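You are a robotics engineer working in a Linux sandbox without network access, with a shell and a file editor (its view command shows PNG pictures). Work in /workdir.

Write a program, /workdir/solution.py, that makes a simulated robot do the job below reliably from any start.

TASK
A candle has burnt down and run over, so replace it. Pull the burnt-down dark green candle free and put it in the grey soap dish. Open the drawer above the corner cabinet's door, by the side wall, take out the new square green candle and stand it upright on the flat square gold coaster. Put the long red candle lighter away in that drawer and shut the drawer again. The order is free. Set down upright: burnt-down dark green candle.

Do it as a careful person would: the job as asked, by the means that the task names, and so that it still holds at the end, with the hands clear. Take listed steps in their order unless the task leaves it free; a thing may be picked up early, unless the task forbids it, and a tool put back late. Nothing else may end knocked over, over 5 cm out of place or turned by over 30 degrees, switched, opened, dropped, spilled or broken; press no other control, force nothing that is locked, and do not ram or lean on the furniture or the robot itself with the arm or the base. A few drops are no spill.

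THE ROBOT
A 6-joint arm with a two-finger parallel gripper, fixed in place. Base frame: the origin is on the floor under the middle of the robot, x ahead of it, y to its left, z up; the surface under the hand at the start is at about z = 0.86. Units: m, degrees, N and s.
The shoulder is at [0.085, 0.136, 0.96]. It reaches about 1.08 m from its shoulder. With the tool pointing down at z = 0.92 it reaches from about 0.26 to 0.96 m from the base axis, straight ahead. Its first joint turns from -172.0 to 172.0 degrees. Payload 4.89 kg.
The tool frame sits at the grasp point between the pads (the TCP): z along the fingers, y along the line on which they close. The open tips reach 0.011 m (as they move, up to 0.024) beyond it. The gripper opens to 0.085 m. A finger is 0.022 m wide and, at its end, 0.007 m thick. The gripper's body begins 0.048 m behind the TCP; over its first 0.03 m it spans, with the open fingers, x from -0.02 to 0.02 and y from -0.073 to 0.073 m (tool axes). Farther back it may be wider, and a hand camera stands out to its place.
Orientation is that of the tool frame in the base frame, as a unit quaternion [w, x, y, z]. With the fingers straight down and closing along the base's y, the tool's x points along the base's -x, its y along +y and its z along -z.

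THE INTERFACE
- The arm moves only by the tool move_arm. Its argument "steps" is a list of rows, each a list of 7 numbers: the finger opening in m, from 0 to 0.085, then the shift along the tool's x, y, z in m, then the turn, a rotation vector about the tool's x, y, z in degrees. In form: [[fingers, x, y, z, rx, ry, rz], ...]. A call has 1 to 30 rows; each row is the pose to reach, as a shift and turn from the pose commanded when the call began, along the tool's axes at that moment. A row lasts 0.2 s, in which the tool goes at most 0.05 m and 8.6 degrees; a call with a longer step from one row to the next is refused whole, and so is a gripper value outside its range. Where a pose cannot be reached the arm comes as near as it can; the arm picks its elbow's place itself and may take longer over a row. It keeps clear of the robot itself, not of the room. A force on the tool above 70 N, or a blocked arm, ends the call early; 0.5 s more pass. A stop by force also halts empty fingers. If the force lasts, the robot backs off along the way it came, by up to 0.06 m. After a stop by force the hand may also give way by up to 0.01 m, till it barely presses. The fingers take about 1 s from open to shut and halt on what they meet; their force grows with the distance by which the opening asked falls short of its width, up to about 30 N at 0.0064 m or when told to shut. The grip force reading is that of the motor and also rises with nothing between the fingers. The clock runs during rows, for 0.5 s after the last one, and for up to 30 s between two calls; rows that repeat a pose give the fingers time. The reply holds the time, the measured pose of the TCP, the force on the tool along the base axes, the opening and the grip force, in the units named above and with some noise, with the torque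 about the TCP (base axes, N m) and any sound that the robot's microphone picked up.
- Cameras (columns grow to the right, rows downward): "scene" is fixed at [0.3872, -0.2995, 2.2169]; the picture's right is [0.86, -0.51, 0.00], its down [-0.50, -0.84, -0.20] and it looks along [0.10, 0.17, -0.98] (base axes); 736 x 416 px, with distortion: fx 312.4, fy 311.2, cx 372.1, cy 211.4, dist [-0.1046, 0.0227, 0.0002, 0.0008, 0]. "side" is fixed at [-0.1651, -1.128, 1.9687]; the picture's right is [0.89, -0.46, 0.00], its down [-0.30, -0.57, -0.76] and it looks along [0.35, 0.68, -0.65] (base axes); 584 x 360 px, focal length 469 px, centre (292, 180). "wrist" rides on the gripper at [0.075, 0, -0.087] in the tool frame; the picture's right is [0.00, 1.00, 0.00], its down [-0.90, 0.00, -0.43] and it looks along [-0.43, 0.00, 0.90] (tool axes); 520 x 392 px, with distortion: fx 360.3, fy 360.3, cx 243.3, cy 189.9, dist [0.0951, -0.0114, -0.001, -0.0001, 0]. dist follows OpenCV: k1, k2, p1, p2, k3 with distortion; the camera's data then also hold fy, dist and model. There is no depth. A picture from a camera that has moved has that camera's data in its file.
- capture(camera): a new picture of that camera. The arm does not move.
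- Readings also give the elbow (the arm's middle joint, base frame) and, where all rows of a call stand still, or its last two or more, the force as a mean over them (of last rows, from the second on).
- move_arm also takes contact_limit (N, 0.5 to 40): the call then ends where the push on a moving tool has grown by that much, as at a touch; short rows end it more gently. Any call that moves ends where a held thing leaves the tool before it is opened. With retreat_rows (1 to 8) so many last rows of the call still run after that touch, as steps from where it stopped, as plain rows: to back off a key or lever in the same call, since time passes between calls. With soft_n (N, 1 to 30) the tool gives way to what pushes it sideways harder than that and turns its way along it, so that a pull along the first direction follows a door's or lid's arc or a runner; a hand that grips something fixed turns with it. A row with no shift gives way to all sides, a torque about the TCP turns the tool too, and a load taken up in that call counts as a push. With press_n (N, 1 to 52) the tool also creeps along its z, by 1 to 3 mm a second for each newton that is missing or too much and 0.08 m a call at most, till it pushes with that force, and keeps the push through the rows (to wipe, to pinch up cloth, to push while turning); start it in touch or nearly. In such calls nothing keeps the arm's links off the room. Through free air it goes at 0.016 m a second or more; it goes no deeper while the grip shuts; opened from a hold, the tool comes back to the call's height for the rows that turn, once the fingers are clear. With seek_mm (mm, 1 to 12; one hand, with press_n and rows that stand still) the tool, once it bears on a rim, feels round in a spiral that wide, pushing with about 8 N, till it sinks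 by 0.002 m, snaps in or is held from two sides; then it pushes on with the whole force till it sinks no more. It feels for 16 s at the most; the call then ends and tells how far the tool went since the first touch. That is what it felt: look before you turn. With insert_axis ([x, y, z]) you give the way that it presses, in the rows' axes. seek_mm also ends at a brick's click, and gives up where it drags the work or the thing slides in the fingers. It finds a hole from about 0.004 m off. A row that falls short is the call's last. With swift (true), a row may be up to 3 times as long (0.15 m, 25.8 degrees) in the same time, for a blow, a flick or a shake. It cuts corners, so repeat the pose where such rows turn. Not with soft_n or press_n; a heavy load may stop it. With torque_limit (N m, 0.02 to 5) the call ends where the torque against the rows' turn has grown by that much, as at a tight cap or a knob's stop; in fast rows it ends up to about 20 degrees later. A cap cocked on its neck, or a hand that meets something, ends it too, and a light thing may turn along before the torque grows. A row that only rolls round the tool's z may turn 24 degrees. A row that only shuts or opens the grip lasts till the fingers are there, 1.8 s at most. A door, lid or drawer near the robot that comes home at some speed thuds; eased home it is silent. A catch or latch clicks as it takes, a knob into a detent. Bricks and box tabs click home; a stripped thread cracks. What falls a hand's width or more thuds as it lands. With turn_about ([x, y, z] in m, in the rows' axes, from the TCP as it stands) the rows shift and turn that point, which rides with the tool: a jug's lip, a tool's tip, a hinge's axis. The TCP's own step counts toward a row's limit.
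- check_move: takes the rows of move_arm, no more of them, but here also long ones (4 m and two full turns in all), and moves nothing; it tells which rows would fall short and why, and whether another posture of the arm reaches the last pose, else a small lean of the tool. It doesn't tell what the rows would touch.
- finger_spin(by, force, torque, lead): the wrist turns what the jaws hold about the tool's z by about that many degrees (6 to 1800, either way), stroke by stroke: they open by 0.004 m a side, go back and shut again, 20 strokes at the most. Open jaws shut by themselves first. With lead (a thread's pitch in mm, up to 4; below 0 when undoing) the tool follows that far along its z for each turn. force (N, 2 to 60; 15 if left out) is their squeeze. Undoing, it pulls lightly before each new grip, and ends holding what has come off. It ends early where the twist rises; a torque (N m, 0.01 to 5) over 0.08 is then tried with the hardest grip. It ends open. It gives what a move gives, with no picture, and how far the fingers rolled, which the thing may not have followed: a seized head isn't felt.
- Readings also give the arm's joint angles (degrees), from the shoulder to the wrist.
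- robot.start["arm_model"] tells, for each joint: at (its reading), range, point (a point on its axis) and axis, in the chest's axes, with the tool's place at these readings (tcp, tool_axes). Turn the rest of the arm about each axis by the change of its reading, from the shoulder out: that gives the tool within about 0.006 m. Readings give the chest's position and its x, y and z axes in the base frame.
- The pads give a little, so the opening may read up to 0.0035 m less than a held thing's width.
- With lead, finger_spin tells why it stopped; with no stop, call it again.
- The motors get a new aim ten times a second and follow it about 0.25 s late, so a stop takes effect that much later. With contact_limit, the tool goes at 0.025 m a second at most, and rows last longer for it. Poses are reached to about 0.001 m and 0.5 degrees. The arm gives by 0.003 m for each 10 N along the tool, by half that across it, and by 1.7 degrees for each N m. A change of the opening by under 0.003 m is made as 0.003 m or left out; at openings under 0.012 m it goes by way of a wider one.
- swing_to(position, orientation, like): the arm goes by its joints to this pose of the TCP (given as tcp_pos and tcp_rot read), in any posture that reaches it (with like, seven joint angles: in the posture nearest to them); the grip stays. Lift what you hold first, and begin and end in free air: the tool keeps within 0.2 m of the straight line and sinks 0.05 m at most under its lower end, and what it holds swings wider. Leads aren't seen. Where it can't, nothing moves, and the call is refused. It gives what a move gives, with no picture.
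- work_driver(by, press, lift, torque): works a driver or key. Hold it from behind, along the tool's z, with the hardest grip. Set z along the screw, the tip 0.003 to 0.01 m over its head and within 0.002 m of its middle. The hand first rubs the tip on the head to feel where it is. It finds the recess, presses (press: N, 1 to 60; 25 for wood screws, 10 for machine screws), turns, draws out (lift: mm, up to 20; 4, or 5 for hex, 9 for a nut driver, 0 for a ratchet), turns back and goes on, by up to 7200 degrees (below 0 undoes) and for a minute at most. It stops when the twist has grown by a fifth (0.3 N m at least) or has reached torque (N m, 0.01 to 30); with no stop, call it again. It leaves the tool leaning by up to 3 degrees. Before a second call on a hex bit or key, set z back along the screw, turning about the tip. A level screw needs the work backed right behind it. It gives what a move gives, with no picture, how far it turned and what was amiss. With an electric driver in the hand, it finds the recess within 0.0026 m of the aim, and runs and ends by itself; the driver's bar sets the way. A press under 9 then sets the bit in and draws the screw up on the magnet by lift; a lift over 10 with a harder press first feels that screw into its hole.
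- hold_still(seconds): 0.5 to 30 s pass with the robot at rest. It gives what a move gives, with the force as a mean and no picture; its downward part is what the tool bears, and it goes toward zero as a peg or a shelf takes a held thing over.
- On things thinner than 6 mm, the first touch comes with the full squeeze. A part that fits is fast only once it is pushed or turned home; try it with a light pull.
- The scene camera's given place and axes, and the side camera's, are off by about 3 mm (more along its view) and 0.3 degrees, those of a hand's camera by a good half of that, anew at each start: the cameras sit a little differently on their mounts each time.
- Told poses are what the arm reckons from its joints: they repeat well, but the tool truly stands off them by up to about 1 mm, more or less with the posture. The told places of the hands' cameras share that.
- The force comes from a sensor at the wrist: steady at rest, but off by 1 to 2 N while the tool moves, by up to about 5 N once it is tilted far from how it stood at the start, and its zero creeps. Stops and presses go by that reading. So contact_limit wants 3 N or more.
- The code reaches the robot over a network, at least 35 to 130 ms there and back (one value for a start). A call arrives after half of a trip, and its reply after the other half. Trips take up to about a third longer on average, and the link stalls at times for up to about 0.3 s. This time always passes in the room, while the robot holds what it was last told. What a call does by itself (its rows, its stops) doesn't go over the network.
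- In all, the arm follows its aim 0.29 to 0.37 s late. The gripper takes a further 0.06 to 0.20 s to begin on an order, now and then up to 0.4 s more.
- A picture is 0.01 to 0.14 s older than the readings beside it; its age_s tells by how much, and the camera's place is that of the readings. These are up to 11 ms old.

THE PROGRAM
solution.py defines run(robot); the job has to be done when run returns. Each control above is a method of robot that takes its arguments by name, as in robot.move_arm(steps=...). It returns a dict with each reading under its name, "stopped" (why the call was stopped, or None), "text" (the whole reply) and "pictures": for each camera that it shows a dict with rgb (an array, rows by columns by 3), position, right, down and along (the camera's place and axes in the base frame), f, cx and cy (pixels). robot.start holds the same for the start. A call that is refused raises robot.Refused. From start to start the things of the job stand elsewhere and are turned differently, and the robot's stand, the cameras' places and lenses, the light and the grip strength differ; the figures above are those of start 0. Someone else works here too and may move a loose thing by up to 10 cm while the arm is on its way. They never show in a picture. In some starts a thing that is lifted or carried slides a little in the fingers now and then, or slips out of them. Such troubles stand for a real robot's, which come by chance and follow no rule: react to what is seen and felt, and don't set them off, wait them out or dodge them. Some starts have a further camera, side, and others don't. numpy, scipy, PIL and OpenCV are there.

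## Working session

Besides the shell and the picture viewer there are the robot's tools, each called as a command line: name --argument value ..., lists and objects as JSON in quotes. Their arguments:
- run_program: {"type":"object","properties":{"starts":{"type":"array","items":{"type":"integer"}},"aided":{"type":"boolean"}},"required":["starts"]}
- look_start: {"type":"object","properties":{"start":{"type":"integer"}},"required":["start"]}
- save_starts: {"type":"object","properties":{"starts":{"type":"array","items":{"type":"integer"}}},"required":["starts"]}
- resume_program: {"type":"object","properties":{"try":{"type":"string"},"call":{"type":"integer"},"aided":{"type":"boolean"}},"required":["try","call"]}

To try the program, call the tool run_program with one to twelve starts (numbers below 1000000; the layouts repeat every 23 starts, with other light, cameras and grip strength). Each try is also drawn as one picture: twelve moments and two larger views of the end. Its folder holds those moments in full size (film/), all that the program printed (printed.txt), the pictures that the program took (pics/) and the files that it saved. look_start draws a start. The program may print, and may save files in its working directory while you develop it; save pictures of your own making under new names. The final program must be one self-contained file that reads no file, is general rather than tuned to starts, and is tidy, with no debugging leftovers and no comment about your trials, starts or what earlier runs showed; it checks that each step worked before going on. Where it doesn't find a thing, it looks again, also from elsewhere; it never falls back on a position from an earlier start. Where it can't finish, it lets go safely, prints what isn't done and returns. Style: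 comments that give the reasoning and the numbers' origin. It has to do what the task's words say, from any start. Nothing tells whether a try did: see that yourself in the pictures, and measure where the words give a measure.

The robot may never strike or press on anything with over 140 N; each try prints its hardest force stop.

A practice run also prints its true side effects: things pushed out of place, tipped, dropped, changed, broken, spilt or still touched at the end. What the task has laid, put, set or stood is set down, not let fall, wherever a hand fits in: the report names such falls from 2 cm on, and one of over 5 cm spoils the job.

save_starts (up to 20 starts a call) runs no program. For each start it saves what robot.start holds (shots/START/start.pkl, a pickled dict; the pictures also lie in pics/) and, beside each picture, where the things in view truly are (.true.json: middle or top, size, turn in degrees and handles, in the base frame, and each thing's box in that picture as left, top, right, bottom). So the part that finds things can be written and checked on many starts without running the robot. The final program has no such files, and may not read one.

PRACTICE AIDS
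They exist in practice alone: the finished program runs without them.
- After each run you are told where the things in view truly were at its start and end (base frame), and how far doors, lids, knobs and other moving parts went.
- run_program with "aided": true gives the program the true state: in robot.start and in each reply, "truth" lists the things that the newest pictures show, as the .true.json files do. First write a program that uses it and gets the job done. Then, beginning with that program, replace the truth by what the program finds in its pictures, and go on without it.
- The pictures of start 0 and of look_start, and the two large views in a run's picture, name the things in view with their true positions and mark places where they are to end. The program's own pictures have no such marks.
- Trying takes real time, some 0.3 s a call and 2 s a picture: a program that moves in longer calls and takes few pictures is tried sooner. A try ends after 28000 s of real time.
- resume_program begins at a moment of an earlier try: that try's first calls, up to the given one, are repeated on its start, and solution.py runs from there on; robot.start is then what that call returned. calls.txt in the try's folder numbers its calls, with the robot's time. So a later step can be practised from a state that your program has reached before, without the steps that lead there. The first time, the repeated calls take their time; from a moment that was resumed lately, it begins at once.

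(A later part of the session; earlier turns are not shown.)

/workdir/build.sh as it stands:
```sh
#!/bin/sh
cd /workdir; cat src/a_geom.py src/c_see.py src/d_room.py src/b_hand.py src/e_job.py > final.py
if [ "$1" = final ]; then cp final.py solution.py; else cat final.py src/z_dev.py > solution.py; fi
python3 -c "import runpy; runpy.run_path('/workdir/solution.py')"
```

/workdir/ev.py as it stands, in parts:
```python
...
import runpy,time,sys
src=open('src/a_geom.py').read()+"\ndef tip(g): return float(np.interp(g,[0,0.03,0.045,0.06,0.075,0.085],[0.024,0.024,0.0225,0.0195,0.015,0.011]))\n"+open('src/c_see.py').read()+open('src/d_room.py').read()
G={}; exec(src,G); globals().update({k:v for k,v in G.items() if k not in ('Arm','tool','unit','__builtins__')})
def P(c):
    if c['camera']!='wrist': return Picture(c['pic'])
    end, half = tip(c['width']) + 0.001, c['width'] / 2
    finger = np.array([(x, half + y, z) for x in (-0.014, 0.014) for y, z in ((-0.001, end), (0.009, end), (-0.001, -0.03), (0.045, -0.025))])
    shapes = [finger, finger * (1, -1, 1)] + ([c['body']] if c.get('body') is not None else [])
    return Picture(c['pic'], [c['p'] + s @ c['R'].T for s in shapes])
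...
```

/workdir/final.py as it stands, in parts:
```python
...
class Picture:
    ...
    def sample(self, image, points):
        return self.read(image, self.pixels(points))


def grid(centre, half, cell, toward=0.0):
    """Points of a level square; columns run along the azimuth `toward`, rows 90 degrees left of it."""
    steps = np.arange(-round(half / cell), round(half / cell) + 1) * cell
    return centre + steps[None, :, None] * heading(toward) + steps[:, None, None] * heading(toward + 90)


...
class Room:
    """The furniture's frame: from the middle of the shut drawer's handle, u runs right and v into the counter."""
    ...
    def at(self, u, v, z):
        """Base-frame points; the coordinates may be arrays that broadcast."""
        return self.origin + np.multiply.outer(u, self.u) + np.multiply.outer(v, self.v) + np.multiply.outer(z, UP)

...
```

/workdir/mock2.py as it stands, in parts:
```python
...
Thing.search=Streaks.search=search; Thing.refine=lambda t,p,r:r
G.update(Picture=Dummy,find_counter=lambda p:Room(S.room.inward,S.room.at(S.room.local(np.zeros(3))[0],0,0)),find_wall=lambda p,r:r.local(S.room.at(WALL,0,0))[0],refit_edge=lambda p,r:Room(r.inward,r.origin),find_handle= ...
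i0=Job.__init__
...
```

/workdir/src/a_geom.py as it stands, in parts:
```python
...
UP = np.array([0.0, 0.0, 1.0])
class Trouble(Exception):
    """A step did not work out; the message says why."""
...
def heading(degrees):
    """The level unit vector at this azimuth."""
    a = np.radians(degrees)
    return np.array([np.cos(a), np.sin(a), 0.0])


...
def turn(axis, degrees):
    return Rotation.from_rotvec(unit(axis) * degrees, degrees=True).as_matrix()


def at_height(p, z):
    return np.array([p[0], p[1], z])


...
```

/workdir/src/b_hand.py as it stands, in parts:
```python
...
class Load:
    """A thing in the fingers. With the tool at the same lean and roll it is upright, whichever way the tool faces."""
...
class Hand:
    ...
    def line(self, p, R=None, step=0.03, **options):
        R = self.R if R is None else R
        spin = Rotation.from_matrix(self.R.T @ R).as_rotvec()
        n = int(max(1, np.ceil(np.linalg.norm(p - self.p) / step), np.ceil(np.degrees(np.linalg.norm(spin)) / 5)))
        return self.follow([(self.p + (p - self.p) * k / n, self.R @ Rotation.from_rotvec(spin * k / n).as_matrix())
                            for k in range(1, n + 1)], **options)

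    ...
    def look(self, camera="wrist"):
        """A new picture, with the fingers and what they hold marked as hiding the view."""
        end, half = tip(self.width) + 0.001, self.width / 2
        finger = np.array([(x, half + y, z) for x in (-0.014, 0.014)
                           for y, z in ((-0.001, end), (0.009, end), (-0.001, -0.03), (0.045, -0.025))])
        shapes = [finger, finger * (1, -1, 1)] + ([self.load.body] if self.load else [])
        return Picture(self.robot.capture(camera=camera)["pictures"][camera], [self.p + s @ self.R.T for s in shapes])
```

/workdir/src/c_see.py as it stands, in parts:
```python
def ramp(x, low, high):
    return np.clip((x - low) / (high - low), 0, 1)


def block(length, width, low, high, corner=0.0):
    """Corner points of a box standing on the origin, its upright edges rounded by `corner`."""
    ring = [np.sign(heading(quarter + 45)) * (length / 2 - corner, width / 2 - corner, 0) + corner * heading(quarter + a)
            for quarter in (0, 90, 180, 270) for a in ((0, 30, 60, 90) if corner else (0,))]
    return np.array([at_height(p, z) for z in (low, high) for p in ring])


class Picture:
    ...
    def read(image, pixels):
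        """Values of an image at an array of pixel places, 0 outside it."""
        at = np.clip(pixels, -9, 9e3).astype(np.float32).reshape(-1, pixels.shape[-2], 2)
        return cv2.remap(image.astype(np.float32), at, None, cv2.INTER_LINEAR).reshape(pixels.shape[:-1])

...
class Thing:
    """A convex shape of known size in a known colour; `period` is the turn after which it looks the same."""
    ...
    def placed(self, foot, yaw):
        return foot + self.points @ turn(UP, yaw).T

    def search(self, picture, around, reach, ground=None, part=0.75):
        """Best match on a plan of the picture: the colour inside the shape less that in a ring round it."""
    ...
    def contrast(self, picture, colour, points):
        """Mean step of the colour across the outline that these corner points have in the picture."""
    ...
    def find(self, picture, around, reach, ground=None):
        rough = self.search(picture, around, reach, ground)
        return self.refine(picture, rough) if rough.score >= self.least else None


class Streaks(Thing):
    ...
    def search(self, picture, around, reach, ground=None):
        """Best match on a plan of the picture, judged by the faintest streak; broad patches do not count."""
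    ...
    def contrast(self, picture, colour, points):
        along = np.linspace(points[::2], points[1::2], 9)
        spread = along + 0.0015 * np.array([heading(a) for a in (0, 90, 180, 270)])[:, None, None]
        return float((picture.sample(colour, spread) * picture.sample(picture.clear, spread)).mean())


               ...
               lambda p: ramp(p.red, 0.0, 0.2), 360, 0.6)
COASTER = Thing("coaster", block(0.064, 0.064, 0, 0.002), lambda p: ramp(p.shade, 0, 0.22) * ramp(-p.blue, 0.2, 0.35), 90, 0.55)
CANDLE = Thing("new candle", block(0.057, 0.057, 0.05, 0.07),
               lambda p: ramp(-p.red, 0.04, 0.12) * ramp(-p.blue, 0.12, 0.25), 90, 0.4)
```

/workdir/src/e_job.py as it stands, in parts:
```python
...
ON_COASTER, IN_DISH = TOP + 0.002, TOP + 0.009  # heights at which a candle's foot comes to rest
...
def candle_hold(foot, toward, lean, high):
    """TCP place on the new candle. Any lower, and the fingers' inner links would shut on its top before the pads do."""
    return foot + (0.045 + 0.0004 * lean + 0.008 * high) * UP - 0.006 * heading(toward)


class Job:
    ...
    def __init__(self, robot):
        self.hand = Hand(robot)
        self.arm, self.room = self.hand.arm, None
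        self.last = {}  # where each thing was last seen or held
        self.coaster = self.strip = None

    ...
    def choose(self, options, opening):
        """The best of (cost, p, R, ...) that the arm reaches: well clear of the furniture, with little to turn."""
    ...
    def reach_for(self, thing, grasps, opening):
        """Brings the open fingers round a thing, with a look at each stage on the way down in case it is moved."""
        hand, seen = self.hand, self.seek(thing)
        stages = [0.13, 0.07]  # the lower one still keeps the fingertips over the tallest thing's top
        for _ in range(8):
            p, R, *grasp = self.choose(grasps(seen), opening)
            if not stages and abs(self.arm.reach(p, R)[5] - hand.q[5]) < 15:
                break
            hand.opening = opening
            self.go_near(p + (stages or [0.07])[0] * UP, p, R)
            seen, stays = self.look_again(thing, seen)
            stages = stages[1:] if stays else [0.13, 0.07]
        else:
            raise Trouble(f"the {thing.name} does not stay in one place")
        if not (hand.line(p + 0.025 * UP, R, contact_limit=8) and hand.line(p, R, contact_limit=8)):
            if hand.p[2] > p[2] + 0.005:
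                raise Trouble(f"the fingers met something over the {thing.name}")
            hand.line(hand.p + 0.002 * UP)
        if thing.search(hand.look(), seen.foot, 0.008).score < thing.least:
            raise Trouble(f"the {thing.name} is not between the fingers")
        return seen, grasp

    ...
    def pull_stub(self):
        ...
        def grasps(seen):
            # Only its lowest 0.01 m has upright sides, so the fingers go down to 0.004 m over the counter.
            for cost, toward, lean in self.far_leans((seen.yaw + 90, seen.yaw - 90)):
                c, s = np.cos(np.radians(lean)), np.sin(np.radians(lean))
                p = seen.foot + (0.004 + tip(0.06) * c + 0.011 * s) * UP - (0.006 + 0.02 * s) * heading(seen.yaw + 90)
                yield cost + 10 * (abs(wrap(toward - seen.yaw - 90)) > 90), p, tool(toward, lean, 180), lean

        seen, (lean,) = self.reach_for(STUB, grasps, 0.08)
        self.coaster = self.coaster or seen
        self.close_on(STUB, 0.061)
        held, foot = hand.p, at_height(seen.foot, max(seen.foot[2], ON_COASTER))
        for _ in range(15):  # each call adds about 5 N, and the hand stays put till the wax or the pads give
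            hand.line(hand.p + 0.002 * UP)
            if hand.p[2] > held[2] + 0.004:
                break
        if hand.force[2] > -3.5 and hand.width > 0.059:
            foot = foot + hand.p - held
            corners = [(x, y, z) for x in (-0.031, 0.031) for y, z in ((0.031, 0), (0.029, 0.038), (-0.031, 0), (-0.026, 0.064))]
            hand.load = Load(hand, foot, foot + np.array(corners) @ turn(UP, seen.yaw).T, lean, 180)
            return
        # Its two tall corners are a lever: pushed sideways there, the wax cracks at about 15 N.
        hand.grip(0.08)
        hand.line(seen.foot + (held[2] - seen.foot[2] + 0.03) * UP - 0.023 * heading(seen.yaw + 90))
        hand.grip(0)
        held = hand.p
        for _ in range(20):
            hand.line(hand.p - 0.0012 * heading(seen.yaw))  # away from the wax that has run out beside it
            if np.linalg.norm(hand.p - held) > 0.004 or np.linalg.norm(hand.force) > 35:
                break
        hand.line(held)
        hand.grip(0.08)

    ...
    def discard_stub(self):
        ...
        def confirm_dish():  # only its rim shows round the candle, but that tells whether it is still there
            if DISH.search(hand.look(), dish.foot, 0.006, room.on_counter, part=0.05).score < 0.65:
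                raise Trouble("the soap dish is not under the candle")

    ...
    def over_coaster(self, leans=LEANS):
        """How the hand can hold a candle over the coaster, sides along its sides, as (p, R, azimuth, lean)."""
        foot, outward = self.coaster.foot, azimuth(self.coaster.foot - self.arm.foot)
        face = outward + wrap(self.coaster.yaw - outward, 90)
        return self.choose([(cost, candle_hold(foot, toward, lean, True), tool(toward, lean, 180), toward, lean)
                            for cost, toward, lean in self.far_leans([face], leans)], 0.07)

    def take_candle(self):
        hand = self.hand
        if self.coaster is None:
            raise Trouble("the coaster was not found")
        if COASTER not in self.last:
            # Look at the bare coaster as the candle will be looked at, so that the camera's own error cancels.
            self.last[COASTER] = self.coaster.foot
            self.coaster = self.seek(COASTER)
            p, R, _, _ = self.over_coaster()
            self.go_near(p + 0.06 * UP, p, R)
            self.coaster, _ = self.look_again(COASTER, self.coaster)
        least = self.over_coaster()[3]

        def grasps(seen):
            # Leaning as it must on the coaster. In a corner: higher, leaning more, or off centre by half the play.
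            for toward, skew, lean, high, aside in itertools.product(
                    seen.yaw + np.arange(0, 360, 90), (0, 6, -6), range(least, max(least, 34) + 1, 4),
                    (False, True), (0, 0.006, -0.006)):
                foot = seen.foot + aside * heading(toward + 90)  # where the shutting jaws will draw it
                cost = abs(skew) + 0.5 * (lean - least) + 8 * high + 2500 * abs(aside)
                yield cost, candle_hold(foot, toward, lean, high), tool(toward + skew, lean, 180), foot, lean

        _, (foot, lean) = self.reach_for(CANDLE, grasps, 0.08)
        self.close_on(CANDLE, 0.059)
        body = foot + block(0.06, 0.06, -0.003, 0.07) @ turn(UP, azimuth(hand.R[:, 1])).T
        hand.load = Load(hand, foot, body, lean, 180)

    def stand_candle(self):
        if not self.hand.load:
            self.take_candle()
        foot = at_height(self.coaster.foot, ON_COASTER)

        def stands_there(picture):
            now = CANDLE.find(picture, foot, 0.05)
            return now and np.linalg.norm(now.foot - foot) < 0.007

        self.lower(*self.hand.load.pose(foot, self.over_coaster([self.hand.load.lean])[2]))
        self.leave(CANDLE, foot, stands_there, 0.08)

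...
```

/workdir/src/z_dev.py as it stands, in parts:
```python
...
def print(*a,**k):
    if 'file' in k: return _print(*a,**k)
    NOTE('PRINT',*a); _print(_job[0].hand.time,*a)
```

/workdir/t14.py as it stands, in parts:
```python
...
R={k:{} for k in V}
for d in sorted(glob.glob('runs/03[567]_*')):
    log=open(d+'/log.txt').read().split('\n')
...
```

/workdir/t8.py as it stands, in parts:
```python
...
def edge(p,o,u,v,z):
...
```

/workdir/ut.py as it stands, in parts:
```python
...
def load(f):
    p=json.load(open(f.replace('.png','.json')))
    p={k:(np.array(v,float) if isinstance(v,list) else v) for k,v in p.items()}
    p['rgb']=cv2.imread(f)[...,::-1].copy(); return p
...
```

```bash
cd /workdir && python3 - <<'EOF'
def sub(path, a, b):
    s=open(path).read(); assert s.count(a)==1,(path,a,s.count(a)); open(path,'w').write(s.replace(a,b))
A,B,E='src/a_geom.py','src/b_hand.py','src/e_job.py'
sub(E,"""        if not (hand.line(p + 0.025 * UP, R, contact_limit=8) and hand.line(p, R, contact_limit=8)):
            if hand.p[2] > p[2] + 0.005:
                raise Trouble(f"the fingers met something over the {thing.name}")
            hand.line(hand.p + 0.002 * UP)
        if thing.search(hand.look(), seen.foot, 0.008).score < thing.least:
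            raise Trouble(f"the {thing.name} is not between the fingers")
""","""        for height in (0.025, 0):  # the rest by touch
            if not hand.line(p + height * UP, R, contact_limit=8):
                if hand.p[2] > p[2] + 0.005:
                    raise Trouble(f"the fingers met something over the {thing.name}")
                hand.line(hand.p + 0.002 * UP)
            if thing.search(hand.look(), seen.foot, 0.008).score < thing.least:
                raise Trouble(f"the {thing.name} is not between the fingers")
""")
sub(E,"""            corners = [(x, y, z) for x in (-0.031, 0.031) for y, z in ((0.031, 0), (0.029, 0.038), (-0.031, 0), (-0.026, 0.064))]
            hand.load = Load(hand, foot, foot + np.array(corners) @ turn(UP, seen.yaw).T, lean, 180)
""","""            hand.load = Load(hand, foot, foot + STUB_CORNERS @ turn(UP, seen.yaw).T, lean, 180)
""")
sub('src/c_see.py',"""COASTER = Thing(""","""STUB_CORNERS = np.array([(side * x, y, z) for side in (-1, 1)
                         for x, y, z in ((31, 31, 0), (27, 26, 34), (31, -31, 0), (26, -25, 64))]) / 1e3
COASTER = Thing(""")
sub(E,"part=0.05).score < 0.65","part=0.05).score < 0.6")
sub(E,"return self.choose([(cost, candle_hold(foot, toward, lean, True)","return self.choose([(10 * cost, candle_hold(foot, toward, lean, True)")
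sub(E,"self.coaster = self.strip = None","self.coaster = self.spill = self.strip = None")
sub(E,"""        self.coaster = self.coaster or seen
""","""        if self.coaster is None:
            self.coaster, self.spill = seen, heading(seen.yaw)  # the wax has run out on this side
""")
sub(E,"""            hand.line(hand.p - 0.0012 * heading(seen.yaw))  # away from the wax that has run out beside it
""","""            hand.line(hand.p - 0.0012 * heading(seen.yaw))  # away from the run-out wax
""")
sub(E,"""        foot = at_height(self.coaster.foot, ON_COASTER)
""","""        # The coaster is 0.007 m wider than the candle; use some of that to keep off the wax at its edge.
        foot = at_height(self.coaster.foot - 0.002 * self.spill, ON_COASTER)
""")
EOF
./build.sh
cat > t16.py <<'EOF'
exec(open('ev.py').read())
import glob,re
LY=Thing('l',block(0.07,0.057,0.04,0.057),CANDLE.colour,180,0.4)
out=[]
for d in sorted(glob.glob('runs/03[567]_*')):
    for f in sorted(glob.glob(d+'/cap*stand_candle-leave*')):
        c=pickle.load(open(f,'rb')); room=Room(*c['room'][:2]); pic=P(c); foot=room.at(-0.083,0.567,0.862)
        a=CANDLE.find(pic,foot,0.05); b=LY.find(pic,foot,0.05); col=CANDLE.colour(pic)
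        out.append((round(CANDLE.contrast(pic,col,CANDLE.placed(a.foot,a.yaw)),2),round(LY.contrast(pic,col,LY.placed(b.foot,b.yaw)),2)))
print(sorted(out))
EOF
python3 t16.py
```

```text
[(0.39, 0.38), (0.41, 0.42), (0.42, 0.4), (0.44, 0.36), (0.46, 0.37), (0.53, 0.38), (0.53, 0.44), (0.54, 0.39), (0.55, 0.34), (0.55, 0.41), (0.59, 0.37), (0.6, 0.36), (0.6, 0.36), (0.6, 0.42), (0.7, 0.34), (0.7, 0.4), (0.72, 0.38), (0.72, 0.4), (0.75, 0.38), (0.75, 0.39), (0.75, 0.39), (0.75, 0.4), (0.76, 0.39), (0.77, 0.39), (0.77, 0.4), (0.78, 0.39), (0.8, 0.42), (0.82, 0.38), (0.82, 0.38), (0.82, 0.39), (0.84, 0.39), (0.86, 0.39), (0.86, 0.41)]
```

```bash
cd /workdir && cat > t16.py <<'EOF'
exec(open('ev.py').read())
import glob,re
out=[]
def wick(pic,at):
    light=pic.sample(pic.light,grid(at+0.072*UP,0.007,0.0005)); return abs(light-ndimage.median_filter(light,11)).max()
for d in sorted(glob.glob('runs/03[567]_*')):
    for f in sorted(glob.glob(d+'/cap*stand_candle-leave*')):
        c=pickle.load(open(f,'rb')); room=Room(*c['room'][:2]); pic=P(c); foot=room.at(-0.083,0.567,0.862)
        a=CANDLE.find(pic,foot,0.05)
        out.append((round(float(wick(pic,a.foot)),2),round(float(max(wick(pic,a.foot+0.015*heading(a.yaw+k)) for k in (0,90,180,270))),2)))
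print(sorted(out))
EOF
python3 t16.py
```

```text
[(0.24, 0.03), (0.24, 0.04), (0.28, 0.03), (0.28, 0.05), (0.29, 0.05), (0.3, 0.03), (0.3, 0.04), (0.3, 0.04), (0.31, 0.03), (0.32, 0.03), (0.32, 0.04), (0.33, 0.03), (0.33, 0.04), (0.33, 0.05), (0.34, 0.04), (0.34, 0.04), (0.35, 0.04), (0.35, 0.06), (0.36, 0.04), (0.37, 0.07), (0.38, 0.04), (0.38, 0.06), (0.4, 0.04), (0.41, 0.04), (0.42, 0.03), (0.42, 0.05), (0.44, 0.04), (0.44, 0.05), (0.45, 0.05), (0.52, 0.04), (0.56, 0.04), (0.6, 0.04), (0.65, 0.04)]
```

```bash
cd /workdir && python3 - <<'EOF'
def sub(path, a, b):
    s=open(path).read(); assert s.count(a)==1,(path,a,s.count(a)); open(path,'w').write(s.replace(a,b))
A,B,E='src/a_geom.py','src/b_hand.py','src/e_job.py'
sub('src/c_see.py',"""               lambda p: ramp(-p.red, 0.04, 0.12) * ramp(-p.blue, 0.12, 0.25), 90, 0.4)
""","""               lambda p: ramp(-p.red, 0.04, 0.12) * ramp(-p.blue, 0.12, 0.25), 90, 0.4)


def wick_on_top(picture, candle):
    \"\"\"Whether the new candle is upright: its wick stands out by 0.24 or more, the grain of smooth wax by 0.07.\"\"\"
    light = picture.sample(picture.light, grid(candle.foot + 0.072 * UP, 0.007, 0.0005))
    return abs(light - ndimage.median_filter(light, 11)).max() > 0.13
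""")
sub(E,"return now and np.linalg.norm(now.foot - foot) < 0.007","return now and np.linalg.norm(now.foot - foot) < 0.008 and wick_on_top(picture, now)")
EOF
./build.sh; sed -i 's/dark_lumps=lambda/wick_on_top=lambda p,c:True,dark_lumps=lambda/' mock2.py; python3 mock2.py "(10,)" 1 | head -1
```

```text
10 163 0.044 0.176 ['burn lean 22', 'new  lean 28'] {('hand', 'oil'): (np.float64(0.002), 'stand_candle', [-0.089, 0.565, 0.917])}
```

run_program --starts '[25,28,31,33,38,39,40,42,47,52,55,59]'

```text
start 25: the program ran to its end; ended at 213 s after 102 calls; force stops 0; side effects: none; picture: runs/038_start25/film.png
truly, at the start (base frame, m): burnt-down candle middle [1.009, 0.2, 0.894], turned -81.0 degrees; soap dish middle [0.639, -0.116, 0.872], turned 35.0 degrees; corner cabinet drawer middle [0.887, -0.039, 0.737], slid to 0.0 (shut 0.0, open 0.615); candle coaster middle [1.008, 0.202, 0.861], turned -81.0 degrees; candle lighter middle [0.309, 0.266, 0.87], turned -162.0 degrees; plastic scraper middle [0.657, 0.183, 0.867], turned -41.0 degrees; small dish middle [0.778, 0.078, 0.875], turned -45.0 degrees; soap pump middle [0.826, 0.23, 1.003], slid to -0.0 (shut 0.0, open 0.009); bath oil cap middle [0.869, 0.176, 0.975], turned -80.0 degrees
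truly, at the end (base frame, m): burnt-down candle middle [0.644, -0.11, 0.901], turned 34.0 degrees; soap dish middle [0.639, -0.116, 0.872], turned 35.0 degrees; corner cabinet drawer middle [0.887, -0.039, 0.737], slid to 0.0 (shut 0.0, open 0.615); new square candle middle [1.008, 0.205, 0.897], turned -169.0 degrees; candle coaster middle [1.008, 0.202, 0.861], turned -81.0 degrees; candle lighter middle [0.846, -0.001, 0.729], turned 135.0 degrees; vanity light switch middle [0.732, -0.59, 1.175], turned to 25.0 degrees (shut -25.0, open 25.0)
truly, parts that move: corner cabinet drawer slides from 0 (shut) to 615 (open) mm: 0 at the start, 0 to 396.1 on the way, 0 at the end; soap pump slides from 0 (shut) to 9 (open) mm: -0 at the start, -0 to -0 on the way, -0 at the end; vanity light switch turns from -25 (shut) to 25 (open) degrees: 25 at the start, 25 to 25 on the way, 25 at the end; corner cabinet door turns from 0 (shut) to 108 (open) degrees: 0 at the start, 0 to 0 on the way, 0 at the end; lighter button slides from 0 (shut) to 5 (open) mm: -0 at the start, -0 to -0 on the way, -0 at the end; top vanity drawer slides from 0 (shut) to 615 (open) mm: 0 at the start, 0 to 0 on the way, 0 at the end; lighter safety slide slides from 0 (shut) to 10 (open) mm: 0 at the start, 0 to 0 on the way, 0 at the end; second vanity drawer slides from 0 (shut) to 615 (open) mm: 0 at the start, 0 to 0 on the way, 0 at the end

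start 28: the program ran to its end; ended at 218 s after 105 calls; force stops 0; side effects: none; picture: runs/038_start28/film.png
truly, at the start (base frame, m): burnt-down candle middle [1.009, 0.2, 0.894], turned -81.0 degrees; soap dish middle [0.574, -0.011, 0.872], turned -138.0 degrees; corner cabinet drawer middle [0.887, -0.039, 0.737], slid to 0.0 (shut 0.0, open 0.615); candle coaster middle [1.008, 0.202, 0.861], turned -81.0 degrees; candle lighter middle [0.485, 0.243, 0.87], turned -140.0 degrees; small dish middle [0.778, 0.078, 0.875], turned -45.0 degrees; plastic scraper middle [0.657, 0.183, 0.867], turned -41.0 degrees; hair dryer middle [0.994, -0.052, 0.883], turned -45.0 degrees
truly, at the end (base frame, m): burnt-down candle middle [0.573, -0.008, 0.901], turned 39.0 degrees; soap dish middle [0.574, -0.011, 0.872], turned -138.0 degrees; corner cabinet drawer middle [0.887, -0.039, 0.737], slid to 0.0 (shut 0.0, open 0.615); new square candle middle [1.005, 0.204, 0.897], turned 101.0 degrees; candle coaster middle [1.008, 0.202, 0.861], turned -81.0 degrees; candle lighter middle [0.844, -0.006, 0.729], turned 135.0 degrees; vanity light switch middle [0.732, -0.59, 1.175], turned to 25.0 degrees (shut -25.0, open 25.0)
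truly, parts that move: corner cabinet drawer slides from 0 (shut) to 615 (open) mm: 0 at the start, 0 to 398.9 on the way, 0 at the end; vanity light switch turns from -25 (shut) to 25 (open) degrees: 25 at the start, 25 to 25 on the way, 25 at the end; corner cabinet door turns from 0 (shut) to 108 (open) degrees: 0 at the start, 0 to 0 on the way, 0 at the end; lighter button slides from 0 (shut) to 5 (open) mm: -0 at the start, -0 to -0 on the way, -0 at the end; soap pump slides from 0 (shut) to 9 (open) mm: -0 at the start, -0 to -0 on the way, -0 at the end; top vanity drawer slides from 0 (shut) to 615 (open) mm: 0 at the start, 0 to 0 on the way, 0 at the end; lighter safety slide slides from 0 (shut) to 10 (open) mm: 0 at the start, 0 to 0 on the way, 0 at the end

start 31: the program ran to its end; ended at 284 s after 132 calls; force stops 0; side effects: none; picture: runs/038_start31/film.png
truly, at the start (base frame, m): burnt-down candle middle [1.009, 0.341, 0.894], turned -81.0 degrees; soap dish middle [0.331, 0.324, 0.872], turned -81.0 degrees; corner cabinet drawer middle [0.887, 0.102, 0.737], slid to 0.0 (shut 0.0, open 0.615); candle coaster middle [1.008, 0.343, 0.861], turned -81.0 degrees; candle lighter middle [0.469, 0.432, 0.87], turned 145.0 degrees; lighter button middle [0.485, 0.421, 0.884], slid to -0.0 (shut 0.0, open 0.005); lighter safety slide middle [0.527, 0.393, 0.882], slid to 0.0 (shut 0.0, open 0.01); plastic scraper middle [0.657, 0.325, 0.867], turned -41.0 degrees; candle snuffer middle [0.476, 0.604, 0.877], turned 133.0 degrees; candle lid middle [0.651, 0.544, 0.923], turned -45.0 degrees; jar candle middle [0.651, 0.544, 0.893], turned -45.0 degrees; tealight holder middle [0.576, 0.626, 0.873], turned -45.0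 degrees; mouthwash cap middle [0.802, 0.421, 0.97], turned -85.0 degrees; top vanity drawer middle [0.51, 0.481, 0.742], slid to 0.0 (shut 0.0, open 0.615); soap pump middle [0.826, 0.371, 1.003], slid to -0.0 (shut 0.0, open 0.009)
truly, at the end (base frame, m): burnt-down candle middle [0.331, 0.324, 0.901], turned 95.0 degrees; soap dish middle [0.331, 0.324, 0.872], turned -81.0 degrees; corner cabinet drawer middle [0.887, 0.102, 0.737], slid to 0.0 (shut 0.0, open 0.615); new square candle middle [1.011, 0.345, 0.897], turned 94.0 degrees; candle coaster middle [1.008, 0.343, 0.861], turned -81.0 degrees; candle lighter middle [0.843, 0.14, 0.729], turned 135.0 degrees; vanity light switch middle [0.732, -0.449, 1.175], turned to 25.0 degrees (shut -25.0, open 25.0)
truly, parts that move: corner cabinet drawer slides from 0 (shut) to 615 (open) mm: 0 at the start, 0 to 398.5 on the way, 0 at the end; lighter button slides from 0 (shut) to 5 (open) mm: -0 at the start, -0 to -0 on the way, -0 at the end; lighter safety slide slides from 0 (shut) to 10 (open) mm: 0 at the start, 0 to 0 on the way, 0 at the end; top vanity drawer slides from 0 (shut) to 615 (open) mm: 0 at the start, 0 to 0 on the way, 0 at the end; soap pump slides from 0 (shut) to 9 (open) mm: -0 at the start, -0 to -0 on the way, -0 at the end; vanity light switch turns from -25 (shut) to 25 (open) degrees: 25 at the start, 25 to 25 on the way, 25 at the end; corner cabinet door turns from 0 (shut) to 108 (open) degrees: 0 at the start, 0 to 0 on the way, 0 at the end; second vanity drawer slides from 0 (shut) to 615 (open) mm: 0 at the start, 0 to 0 on the way, 0 at the end

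start 33: the program ran to its end; ended at 264 s after 115 calls; force stops 0; side effects: none; picture: runs/038_start33/film.png
truly, at the start (base frame, m): burnt-down candle middle [1.009, 0.342, 0.894], turned -81.0 degrees; soap dish middle [0.508, 0.144, 0.872], turned 166.0 degrees; corner cabinet drawer middle [0.887, 0.103, 0.737], slid to 0.0 (shut 0.0, open 0.615); candle coaster middle [1.008, 0.343, 0.861], turned -81.0 degrees; candle lighter middle [0.446, 0.428, 0.87], turned -160.0 degrees; vanity light switch middle [0.732, -0.449, 1.175], turned to 25.0 degrees (shut -25.0, open 25.0)
truly, at the end (base frame, m): burnt-down candle middle [0.508, 0.145, 0.901], turned -21.0 degrees; soap dish middle [0.508, 0.144, 0.872], turned 166.0 degrees; corner cabinet drawer middle [0.887, 0.103, 0.737], slid to 0.0 (shut 0.0, open 0.615); new square candle middle [1.008, 0.347, 0.897], turned -177.0 degrees; candle coaster middle [1.008, 0.343, 0.861], turned -81.0 degrees; candle lighter middle [0.844, 0.137, 0.729], turned 135.0 degrees; vanity light switch middle [0.732, -0.449, 1.175], turned to 25.0 degrees (shut -25.0, open 25.0)
truly, parts that move: corner cabinet drawer slides from 0 (shut) to 615 (open) mm: 0 at the start, 0 to 397.5 on the way, 0 at the end; vanity light switch turns from -25 (shut) to 25 (open) degrees: 25 at the start, 25 to 25 on the way, 25 at the end; corner cabinet door turns from 0 (shut) to 108 (open) degrees: 0 at the start, 0 to 0 on the way, 0 at the end; top vanity drawer slides from 0 (shut) to 615 (open) mm: 0 at the start, 0 to 0 on the way, 0 at the end; soap pump slides from 0 (shut) to 9 (open) mm: -0 at the start, -0 to -0 on the way, -0 at the end; lighter button slides from 0 (shut) to 5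 (open) mm: -0 at the start, -0 to -0 on the way, -0 at the end; lighter safety slide slides from 0 (shut) to 10 (open) mm: 0 at the start, 0 to 0 on the way, 0 at the end
47.1 Setback: the lighter is not between the fingers

start 38: the program ran to its end; ended at 279 s after 113 calls; force stops 0; side effects: none; picture: runs/038_start38/film.png
truly, at the start (base frame, m): burnt-down candle middle [1.009, 0.412, 0.894], turned -81.0 degrees; soap dish middle [0.566, 0.248, 0.872], turned 59.0 degrees; corner cabinet drawer middle [0.887, 0.173, 0.737], slid to 0.0 (shut 0.0, open 0.615); candle coaster middle [1.008, 0.414, 0.861], turned -81.0 degrees; candle lighter middle [0.358, 0.463, 0.87], turned -97.0 degrees; vanity light switch middle [0.732, -0.378, 1.175], turned to 25.0 degrees (shut -25.0, open 25.0)
truly, at the end (base frame, m): burnt-down candle middle [0.567, 0.247, 0.901], turned -117.0 degrees; soap dish middle [0.566, 0.248, 0.872], turned 59.0 degrees; corner cabinet drawer middle [0.887, 0.173, 0.737], slid to -0.0 (shut 0.0, open 0.615); new square candle middle [1.007, 0.415, 0.897], turned 99.0 degrees; candle coaster middle [1.008, 0.414, 0.861], turned -81.0 degrees; candle lighter middle [0.841, 0.209, 0.729], turned 135.0 degrees; vanity light switch middle [0.732, -0.378, 1.175], turned to 25.0 degrees (shut -25.0, open 25.0)
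truly, parts that move: corner cabinet drawer slides from 0 (shut) to 615 (open) mm: 0 at the start, 0 to 396.9 on the way, -0 at the end; vanity light switch turns from -25 (shut) to 25 (open) degrees: 25 at the start, 25 to 25 on the way, 25 at the end; corner cabinet door turns from 0 (shut) to 108 (open) degrees: 0 at the start, 0 to 0 on the way, 0 at the end; lighter button slides from 0 (shut) to 5 (open) mm: -0 at the start, -0 to -0 on the way, -0 at the end; top vanity drawer slides from 0 (shut) to 615 (open) mm: 0 at the start, 0 to 0 on the way, 0 at the end; lighter safety slide slides from 0 (shut) to 10 (open) mm: 0 at the start, 0 to 0 on the way, 0 at the end; second vanity drawer slides from 0 (shut) to 615 (open) mm: 0 at the start, 0 to 0 on the way, 0 at the end; soap pump slides from 0 (shut) to 9 (open) mm: -0 at the start, -0 to -0 on the way, -0 at the end
197.1 Setback: it slipped out of the fingers

start 39: the program ran to its end; ended at 271 s after 109 calls; force stops 0; side effects: none; picture: runs/038_start39/film.png
truly, at the start (base frame, m): burnt-down candle middle [1.009, 0.412, 0.894], turned -81.0 degrees; soap dish middle [0.361, 0.33, 0.872], turned -43.0 degrees; corner cabinet drawer middle [0.887, 0.173, 0.737], slid to 0.0 (shut 0.0, open 0.615); candle lighter middle [0.396, 0.514, 0.87], turned -55.0 degrees; lighter button middle [0.385, 0.53, 0.884], slid to -0.0 (shut 0.0, open 0.005); lighter safety slide middle [0.356, 0.571, 0.882], slid to 0.0 (shut 0.0, open 0.01); plastic scraper middle [0.657, 0.395, 0.867], turned -41.0 degrees; candle snuffer middle [0.476, 0.674, 0.877], turned 133.0 degrees
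truly, at the end (base frame, m): burnt-down candle middle [0.361, 0.333, 0.901], turned 139.0 degrees; soap dish middle [0.361, 0.33, 0.872], turned -43.0 degrees; corner cabinet drawer middle [0.887, 0.173, 0.737], slid to 0.0 (shut 0.0, open 0.615); new square candle middle [1.013, 0.416, 0.897], turned 9.0 degrees; candle coaster middle [1.008, 0.414, 0.861], turned -81.0 degrees; candle lighter middle [0.919, 0.134, 0.729], turned -45.0 degrees; vanity light switch middle [0.732, -0.378, 1.175], turned to 25.0 degrees (shut -25.0, open 25.0)
truly, parts that move: corner cabinet drawer slides from 0 (shut) to 615 (open) mm: 0 at the start, 0 to 397.5 on the way, 0 at the end; lighter button slides from 0 (shut) to 5 (open) mm: -0 at the start, -0 to -0 on the way, -0 at the end; lighter safety slide slides from 0 (shut) to 10 (open) mm: 0 at the start, 0 to 0 on the way, 0 at the end; vanity light switch turns from -25 (shut) to 25 (open) degrees: 25 at the start, 25 to 25 on the way, 25 at the end; corner cabinet door turns from 0 (shut) to 108 (open) degrees: 0 at the start, 0 to 0 on the way, 0 at the end; top vanity drawer slides from 0 (shut) to 615 (open) mm: 0 at the start, 0 to 0 on the way, 0 at the end; second vanity drawer slides from 0 (shut) to 615 (open) mm: 0 at the start, 0 to 0 on the way, 0 at the end; soap pump slides from 0 (shut) to 9 (open) mm: -0 at the start, -0 to -0 on the way, -0 at the end

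start 40: the program ran to its end; ended at 254 s after 126 calls; force stops 0; side effects: none; picture: runs/038_start40/film.png
truly, at the start (base frame, m): burnt-down candle middle [0.938, 0.27, 0.894], turned -81.0 degrees; soap dish middle [0.557, -0.049, 0.872], turned 129.0 degrees; corner cabinet drawer middle [0.817, 0.032, 0.737], slid to 0.0 (shut 0.0, open 0.615); candle coaster middle [0.938, 0.272, 0.861], turned -81.0 degrees; candle lighter middle [0.332, 0.423, 0.87], turned 179.0 degrees; lighter button middle [0.352, 0.422, 0.884], slid to -0.0 (shut 0.0, open 0.005); lighter safety slide middle [0.402, 0.421, 0.882], slid to 0.0 (shut 0.0, open 0.01); plastic scraper middle [0.586, 0.254, 0.867], turned -41.0 degrees; candle snuffer middle [0.405, 0.533, 0.877], turned 133.0 degrees; candle lid middle [0.58, 0.474, 0.923], turned -45.0 degrees; jar candle middle [0.58, 0.474, 0.893], turned -45.0 degrees; tealight holder middle [0.506, 0.555, 0.873], turned -45.0 degrees; mouthwash cap middle [0.732, 0.35, 0.97], turned -85.0 degrees; soap pump middle [0.755, 0.3, 1.003], slid to -0.0 (shut 0.0, open 0.009); top vanity drawer middle [0.439, 0.411, 0.742], slid to 0.0 (shut 0.0, open 0.615)
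truly, at the end (base frame, m): burnt-down candle middle [0.556, -0.048, 0.901], turned -54.0 degrees; soap dish middle [0.557, -0.049, 0.872], turned 129.0 degrees; corner cabinet drawer middle [0.817, 0.032, 0.737], slid to 0.0 (shut 0.0, open 0.615); new square candle middle [0.94, 0.279, 0.897], turned -73.0 degrees; candle coaster middle [0.938, 0.272, 0.861], turned -81.0 degrees; candle lighter middle [0.767, 0.068, 0.729], turned 135.0 degrees; vanity light switch middle [0.661, -0.52, 1.175], turned to 25.0 degrees (shut -25.0, open 25.0)
truly, parts that move: corner cabinet drawer slides from 0 (shut) to 615 (open) mm: 0 at the start, 0 to 397.5 on the way, 0 at the end; lighter button slides from 0 (shut) to 5 (open) mm: -0 at the start, -0 to -0 on the way, -0 at the end; lighter safety slide slides from 0 (shut) to 10 (open) mm: 0 at the start, 0 to 0 on the way, 0 at the end; soap pump slides from 0 (shut) to 9 (open) mm: -0 at the start, -0 to -0 on the way, -0 at the end; top vanity drawer slides from 0 (shut) to 615 (open) mm: 0 at the start, 0 to 0 on the way, 0 at the end; vanity light switch turns from -25 (shut) to 25 (open) degrees: 25 at the start, 25 to 25 on the way, 25 at the end; corner cabinet door turns from 0 (shut) to 108 (open) degrees: 0 at the start, 0 to 0 on the way, 0 at the end; spray bottle trigger turns from 0 (shut) to 20 (open) degrees: -0 at the start, -0 to -0 on the way, -0 at the end

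start 42: the program ran to its end; ended at 226 s after 104 calls; force stops 0; side effects: none; picture: runs/038_start42/film.png
truly, at the start (base frame, m): burnt-down candle middle [0.572, 0.855, 0.894], turned -36.0 degrees; soap dish middle [0.234, 0.388, 0.872], turned 71.0 degrees; corner cabinet drawer middle [0.655, 0.6, 0.737], slid to 0.0 (shut 0.0, open 0.615); candle lighter middle [-0.024, 0.451, 0.87], turned 166.0 degrees
truly, at the end (base frame, m): burnt-down candle middle [0.23, 0.39, 0.901], turned 72.0 degrees; soap dish middle [0.234, 0.388, 0.872], turned 71.0 degrees; corner cabinet drawer middle [0.655, 0.6, 0.737], slid to 0.0 (shut 0.0, open 0.615); candle coaster middle [0.571, 0.856, 0.861], turned -36.0 degrees; candle lighter middle [0.6, 0.595, 0.729], turned 180.0 degrees
truly, parts that move: corner cabinet drawer slides from 0 (shut) to 615 (open) mm: 0 at the start, 0 to 396.8 on the way, 0 at the end; corner cabinet door turns from 0 (shut) to 108 (open) degrees: 0 at the start, 0 to 0 on the way, 0 at the end; top vanity drawer slides from 0 (shut) to 615 (open) mm: 0 at the start, 0 to 0 on the way, 0 at the end; lighter safety slide slides from 0 (shut) to 10 (open) mm: 0 at the start, 0 to 0 on the way, 0 at the end; lighter button slides from 0 (shut) to 5 (open) mm: -0 at the start, -0 to -0 on the way, -0 at the end; second vanity drawer slides from 0 (shut) to 615 (open) mm: 0 at the start, 0 to 0 on the way, 0 at the end; soap pump slides from 0 (shut) to 9 (open) mm: -0 at the start, -0 to -0 on the way, -0 at the end
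50.2 Setback: the lighter is not between the fingers
185.0 Setback: a place is out of reach
187.2 Setback: a place is out of reach
187.2 Setback: a place is out of reach
187.2 Setback: a place is out of reach
187.2 Setback: a place is out of reach
196.3 Not done: stand the new candle on the coaster (a place is out of reach).

start 47: the program ran to its end; ended at 218 s after 100 calls; force stops 0; side effects: none; picture: runs/038_start47/film.png
truly, at the start (base frame, m): burnt-down candle middle [1.009, 0.271, 0.894], turned -81.0 degrees; soap dish middle [0.696, 0.021, 0.872], turned 178.0 degrees; corner cabinet drawer middle [0.887, 0.032, 0.737], slid to 0.0 (shut 0.0, open 0.615); candle coaster middle [1.008, 0.273, 0.861], turned -81.0 degrees; candle lighter middle [0.455, 0.365, 0.87], turned 161.0 degrees
truly, at the end (base frame, m): burnt-down candle middle [0.696, 0.023, 0.901], turned -6.0 degrees; soap dish middle [0.696, 0.021, 0.872], turned 178.0 degrees; corner cabinet drawer middle [0.887, 0.032, 0.737], slid to 0.0 (shut 0.0, open 0.615); new square candle middle [1.007, 0.275, 0.897], turned 105.0 degrees; candle coaster middle [1.008, 0.273, 0.861], turned -81.0 degrees; candle lighter middle [0.843, 0.066, 0.729], turned 135.0 degrees
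truly, parts that move: corner cabinet drawer slides from 0 (shut) to 615 (open) mm: 0 at the start, 0 to 398.7 on the way, 0 at the end; corner cabinet door turns from 0 (shut) to 108 (open) degrees: 0 at the start, 0 to 0 on the way, 0 at the end; lighter button slides from 0 (shut) to 5 (open) mm: -0 at the start, -0 to -0 on the way, -0 at the end; top vanity drawer slides from 0 (shut) to 615 (open) mm: 0 at the start, 0 to 0 on the way, 0 at the end; soap pump slides from 0 (shut) to 9 (open) mm: -0 at the start, -0 to -0 on the way, -0 at the end; lighter safety slide slides from 0 (shut) to 10 (open) mm: 0 at the start, 0 to 0 on the way, 0 at the end; second vanity drawer slides from 0 (shut) to 615 (open) mm: 0 at the start, 0 to 0 on the way, 0 at the end

start 52: the program ran to its end; ended at 266 s after 109 calls; force stops 0; side effects: none; picture: runs/038_start52/film.png
truly, at the start (base frame, m): burnt-down candle middle [1.009, 0.412, 0.894], turned -81.0 degrees; soap dish middle [0.421, 0.417, 0.872], turned 18.0 degrees; corner cabinet drawer middle [0.887, 0.173, 0.737], slid to 0.0 (shut 0.0, open 0.615); candle coaster middle [1.008, 0.414, 0.861], turned -81.0 degrees; candle lighter middle [0.37, 0.513, 0.87], turned -138.0 degrees; lighter button middle [0.384, 0.526, 0.884], slid to -0.0 (shut 0.0, open 0.005); lighter safety slide middle [0.422, 0.559, 0.882], slid to 0.0 (shut 0.0, open 0.01); candle snuffer middle [0.476, 0.675, 0.877], turned 133.0 degrees; plastic scraper middle [0.657, 0.395, 0.867], turned -41.0 degrees; candle lid middle [0.65, 0.615, 0.923], turned -45.0 degrees
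truly, at the end (base frame, m): burnt-down candle middle [0.423, 0.413, 0.901], turned -161.0 degrees; soap dish middle [0.421, 0.417, 0.872], turned 18.0 degrees; corner cabinet drawer middle [0.887, 0.173, 0.737], slid to -0.0 (shut 0.0, open 0.615); new square candle middle [1.008, 0.415, 0.897], turned -81.0 degrees; candle coaster middle [1.008, 0.414, 0.861], turned -81.0 degrees; candle lighter middle [0.845, 0.204, 0.729], turned 135.0 degrees; vanity light switch middle [0.732, -0.378, 1.175], turned to 25.0 degrees (shut -25.0, open 25.0)
truly, parts that move: corner cabinet drawer slides from 0 (shut) to 615 (open) mm: 0 at the start, 0 to 396.3 on the way, -0 at the end; lighter button slides from 0 (shut) to 5 (open) mm: -0 at the start, -0 to -0 on the way, -0 at the end; lighter safety slide slides from 0 (shut) to 10 (open) mm: 0 at the start, 0 to 0 on the way, 0 at the end; vanity light switch turns from -25 (shut) to 25 (open) degrees: 25 at the start, 25 to 25 on the way, 25 at the end; corner cabinet door turns from 0 (shut) to 108 (open) degrees: 0 at the start, 0 to 0 on the way, 0 at the end; top vanity drawer slides from 0 (shut) to 615 (open) mm: 0 at the start, 0 to 0 on the way, 0 at the end; soap pump slides from 0 (shut) to 9 (open) mm: -0 at the start, -0 to -0 on the way, -0 at the end; second vanity drawer slides from 0 (shut) to 615 (open) mm: 0 at the start, 0 to 0 on the way, 0 at the end

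start 55: the program ran to its end; ended at 273 s after 116 calls; force stops 0; side effects: none; picture: runs/038_start55/film.png
truly, at the start (base frame, m): burnt-down candle middle [0.422, 0.905, 0.894], turned -36.0 degrees; soap dish middle [-0.009, 0.494, 0.872], turned -149.0 degrees; corner cabinet drawer middle [0.505, 0.65, 0.737], slid to 0.0 (shut 0.0, open 0.615); candle coaster middle [0.421, 0.906, 0.861], turned -36.0 degrees; candle lighter middle [0.22, 0.538, 0.87], turned 7.0 degrees; lighter safety slide middle [0.151, 0.529, 0.882], slid to 0.0 (shut 0.0, open 0.01); lighter button middle [0.201, 0.535, 0.884], slid to -0.0 (shut 0.0, open 0.005); plastic scraper middle [0.185, 0.644, 0.867], turned 4.0 degrees; candle snuffer middle [-0.14, 0.713, 0.877], turned 178.0 degrees; candle lid middle [0.025, 0.795, 0.923], turned 0.0 degrees
truly, at the end (base frame, m): burnt-down candle middle [-0.011, 0.496, 0.901], turned -148.0 degrees; soap dish middle [-0.009, 0.494, 0.872], turned -149.0 degrees; corner cabinet drawer middle [0.505, 0.65, 0.737], slid to 0.0 (shut 0.0, open 0.615); new square candle middle [0.419, 0.909, 0.897], turned 53.0 degrees; candle coaster middle [0.421, 0.906, 0.861], turned -36.0 degrees; candle lighter middle [0.559, 0.644, 0.729], turned 0.0 degrees
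truly, parts that move: corner cabinet drawer slides from 0 (shut) to 615 (open) mm: 0 at the start, 0 to 398.9 on the way, 0 at the end; lighter safety slide slides from 0 (shut) to 10 (open) mm: 0 at the start, 0 to 0 on the way, 0 at the end; lighter button slides from 0 (shut) to 5 (open) mm: -0 at the start, -0 to -0 on the way, -0 at the end; corner cabinet door turns from 0 (shut) to 108 (open) degrees: 0 at the start, 0 to 0 on the way, 0 at the end; soap pump slides from 0 (shut) to 9 (open) mm: -0 at the start, -0 to -0 on the way, -0 at the end; top vanity drawer slides from 0 (shut) to 615 (open) mm: 0 at the start, 0 to 0 on the way, 0 at the end; second vanity drawer slides from 0 (shut) to 615 (open) mm: 0 at the start, 0 to 0 on the way, 0 at the end
48.7 Setback: the lighter is not between the fingers

start 59: the program ran to its end; ended at 265 s after 127 calls; force stops 0; side effects: none; picture: runs/038_start59/film.png
truly, at the start (base frame, m): burnt-down candle middle [1.009, 0.342, 0.894], turned -81.0 degrees; soap dish middle [0.73, 0.065, 0.872], turned -165.0 degrees; corner cabinet drawer middle [0.887, 0.103, 0.737], slid to 0.0 (shut 0.0, open 0.615); candle coaster middle [1.008, 0.343, 0.861], turned -81.0 degrees; candle lighter middle [0.358, 0.36, 0.87], turned 80.0 degrees; vanity light switch middle [0.732, -0.449, 1.175], turned to 25.0 degrees (shut -25.0, open 25.0)
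truly, at the end (base frame, m): burnt-down candle middle [0.732, 0.065, 0.901], turned 11.0 degrees; soap dish middle [0.73, 0.065, 0.872], turned -165.0 degrees; corner cabinet drawer middle [0.887, 0.103, 0.737], slid to 0.0 (shut 0.0, open 0.615); new square candle middle [1.008, 0.345, 0.897], turned -85.0 degrees; candle coaster middle [1.008, 0.343, 0.861], turned -81.0 degrees; candle lighter middle [0.921, 0.063, 0.729], turned -45.0 degrees; vanity light switch middle [0.732, -0.449, 1.175], turned to 25.0 degrees (shut -25.0, open 25.0)
truly, parts that move: corner cabinet drawer slides from 0 (shut) to 615 (open) mm: 0 at the start, 0 to 397.6 on the way, 0 at the end; vanity light switch turns from -25 (shut) to 25 (open) degrees: 25 at the start, 25 to 25 on the way, 25 at the end; corner cabinet door turns from 0 (shut) to 108 (open) degrees: 0 at the start, 0 to 0 on the way, 0 at the end; lighter button slides from 0 (shut) to 5 (open) mm: -0 at the start, -0 to -0 on the way, -0 at the end; top vanity drawer slides from 0 (shut) to 615 (open) mm: 0 at the start, 0 to 0 on the way, 0 at the end; lighter safety slide slides from 0 (shut) to 10 (open) mm: 0 at the start, 0 to 0 on the way, 0 at the end; second vanity drawer slides from 0 (shut) to 615 (open) mm: 0 at the start, 0 to 0 on the way, 0 at the end; soap pump slides from 0 (shut) to 9 (open) mm: -0 at the start, -0 to -0 on the way, -0 at the end
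```

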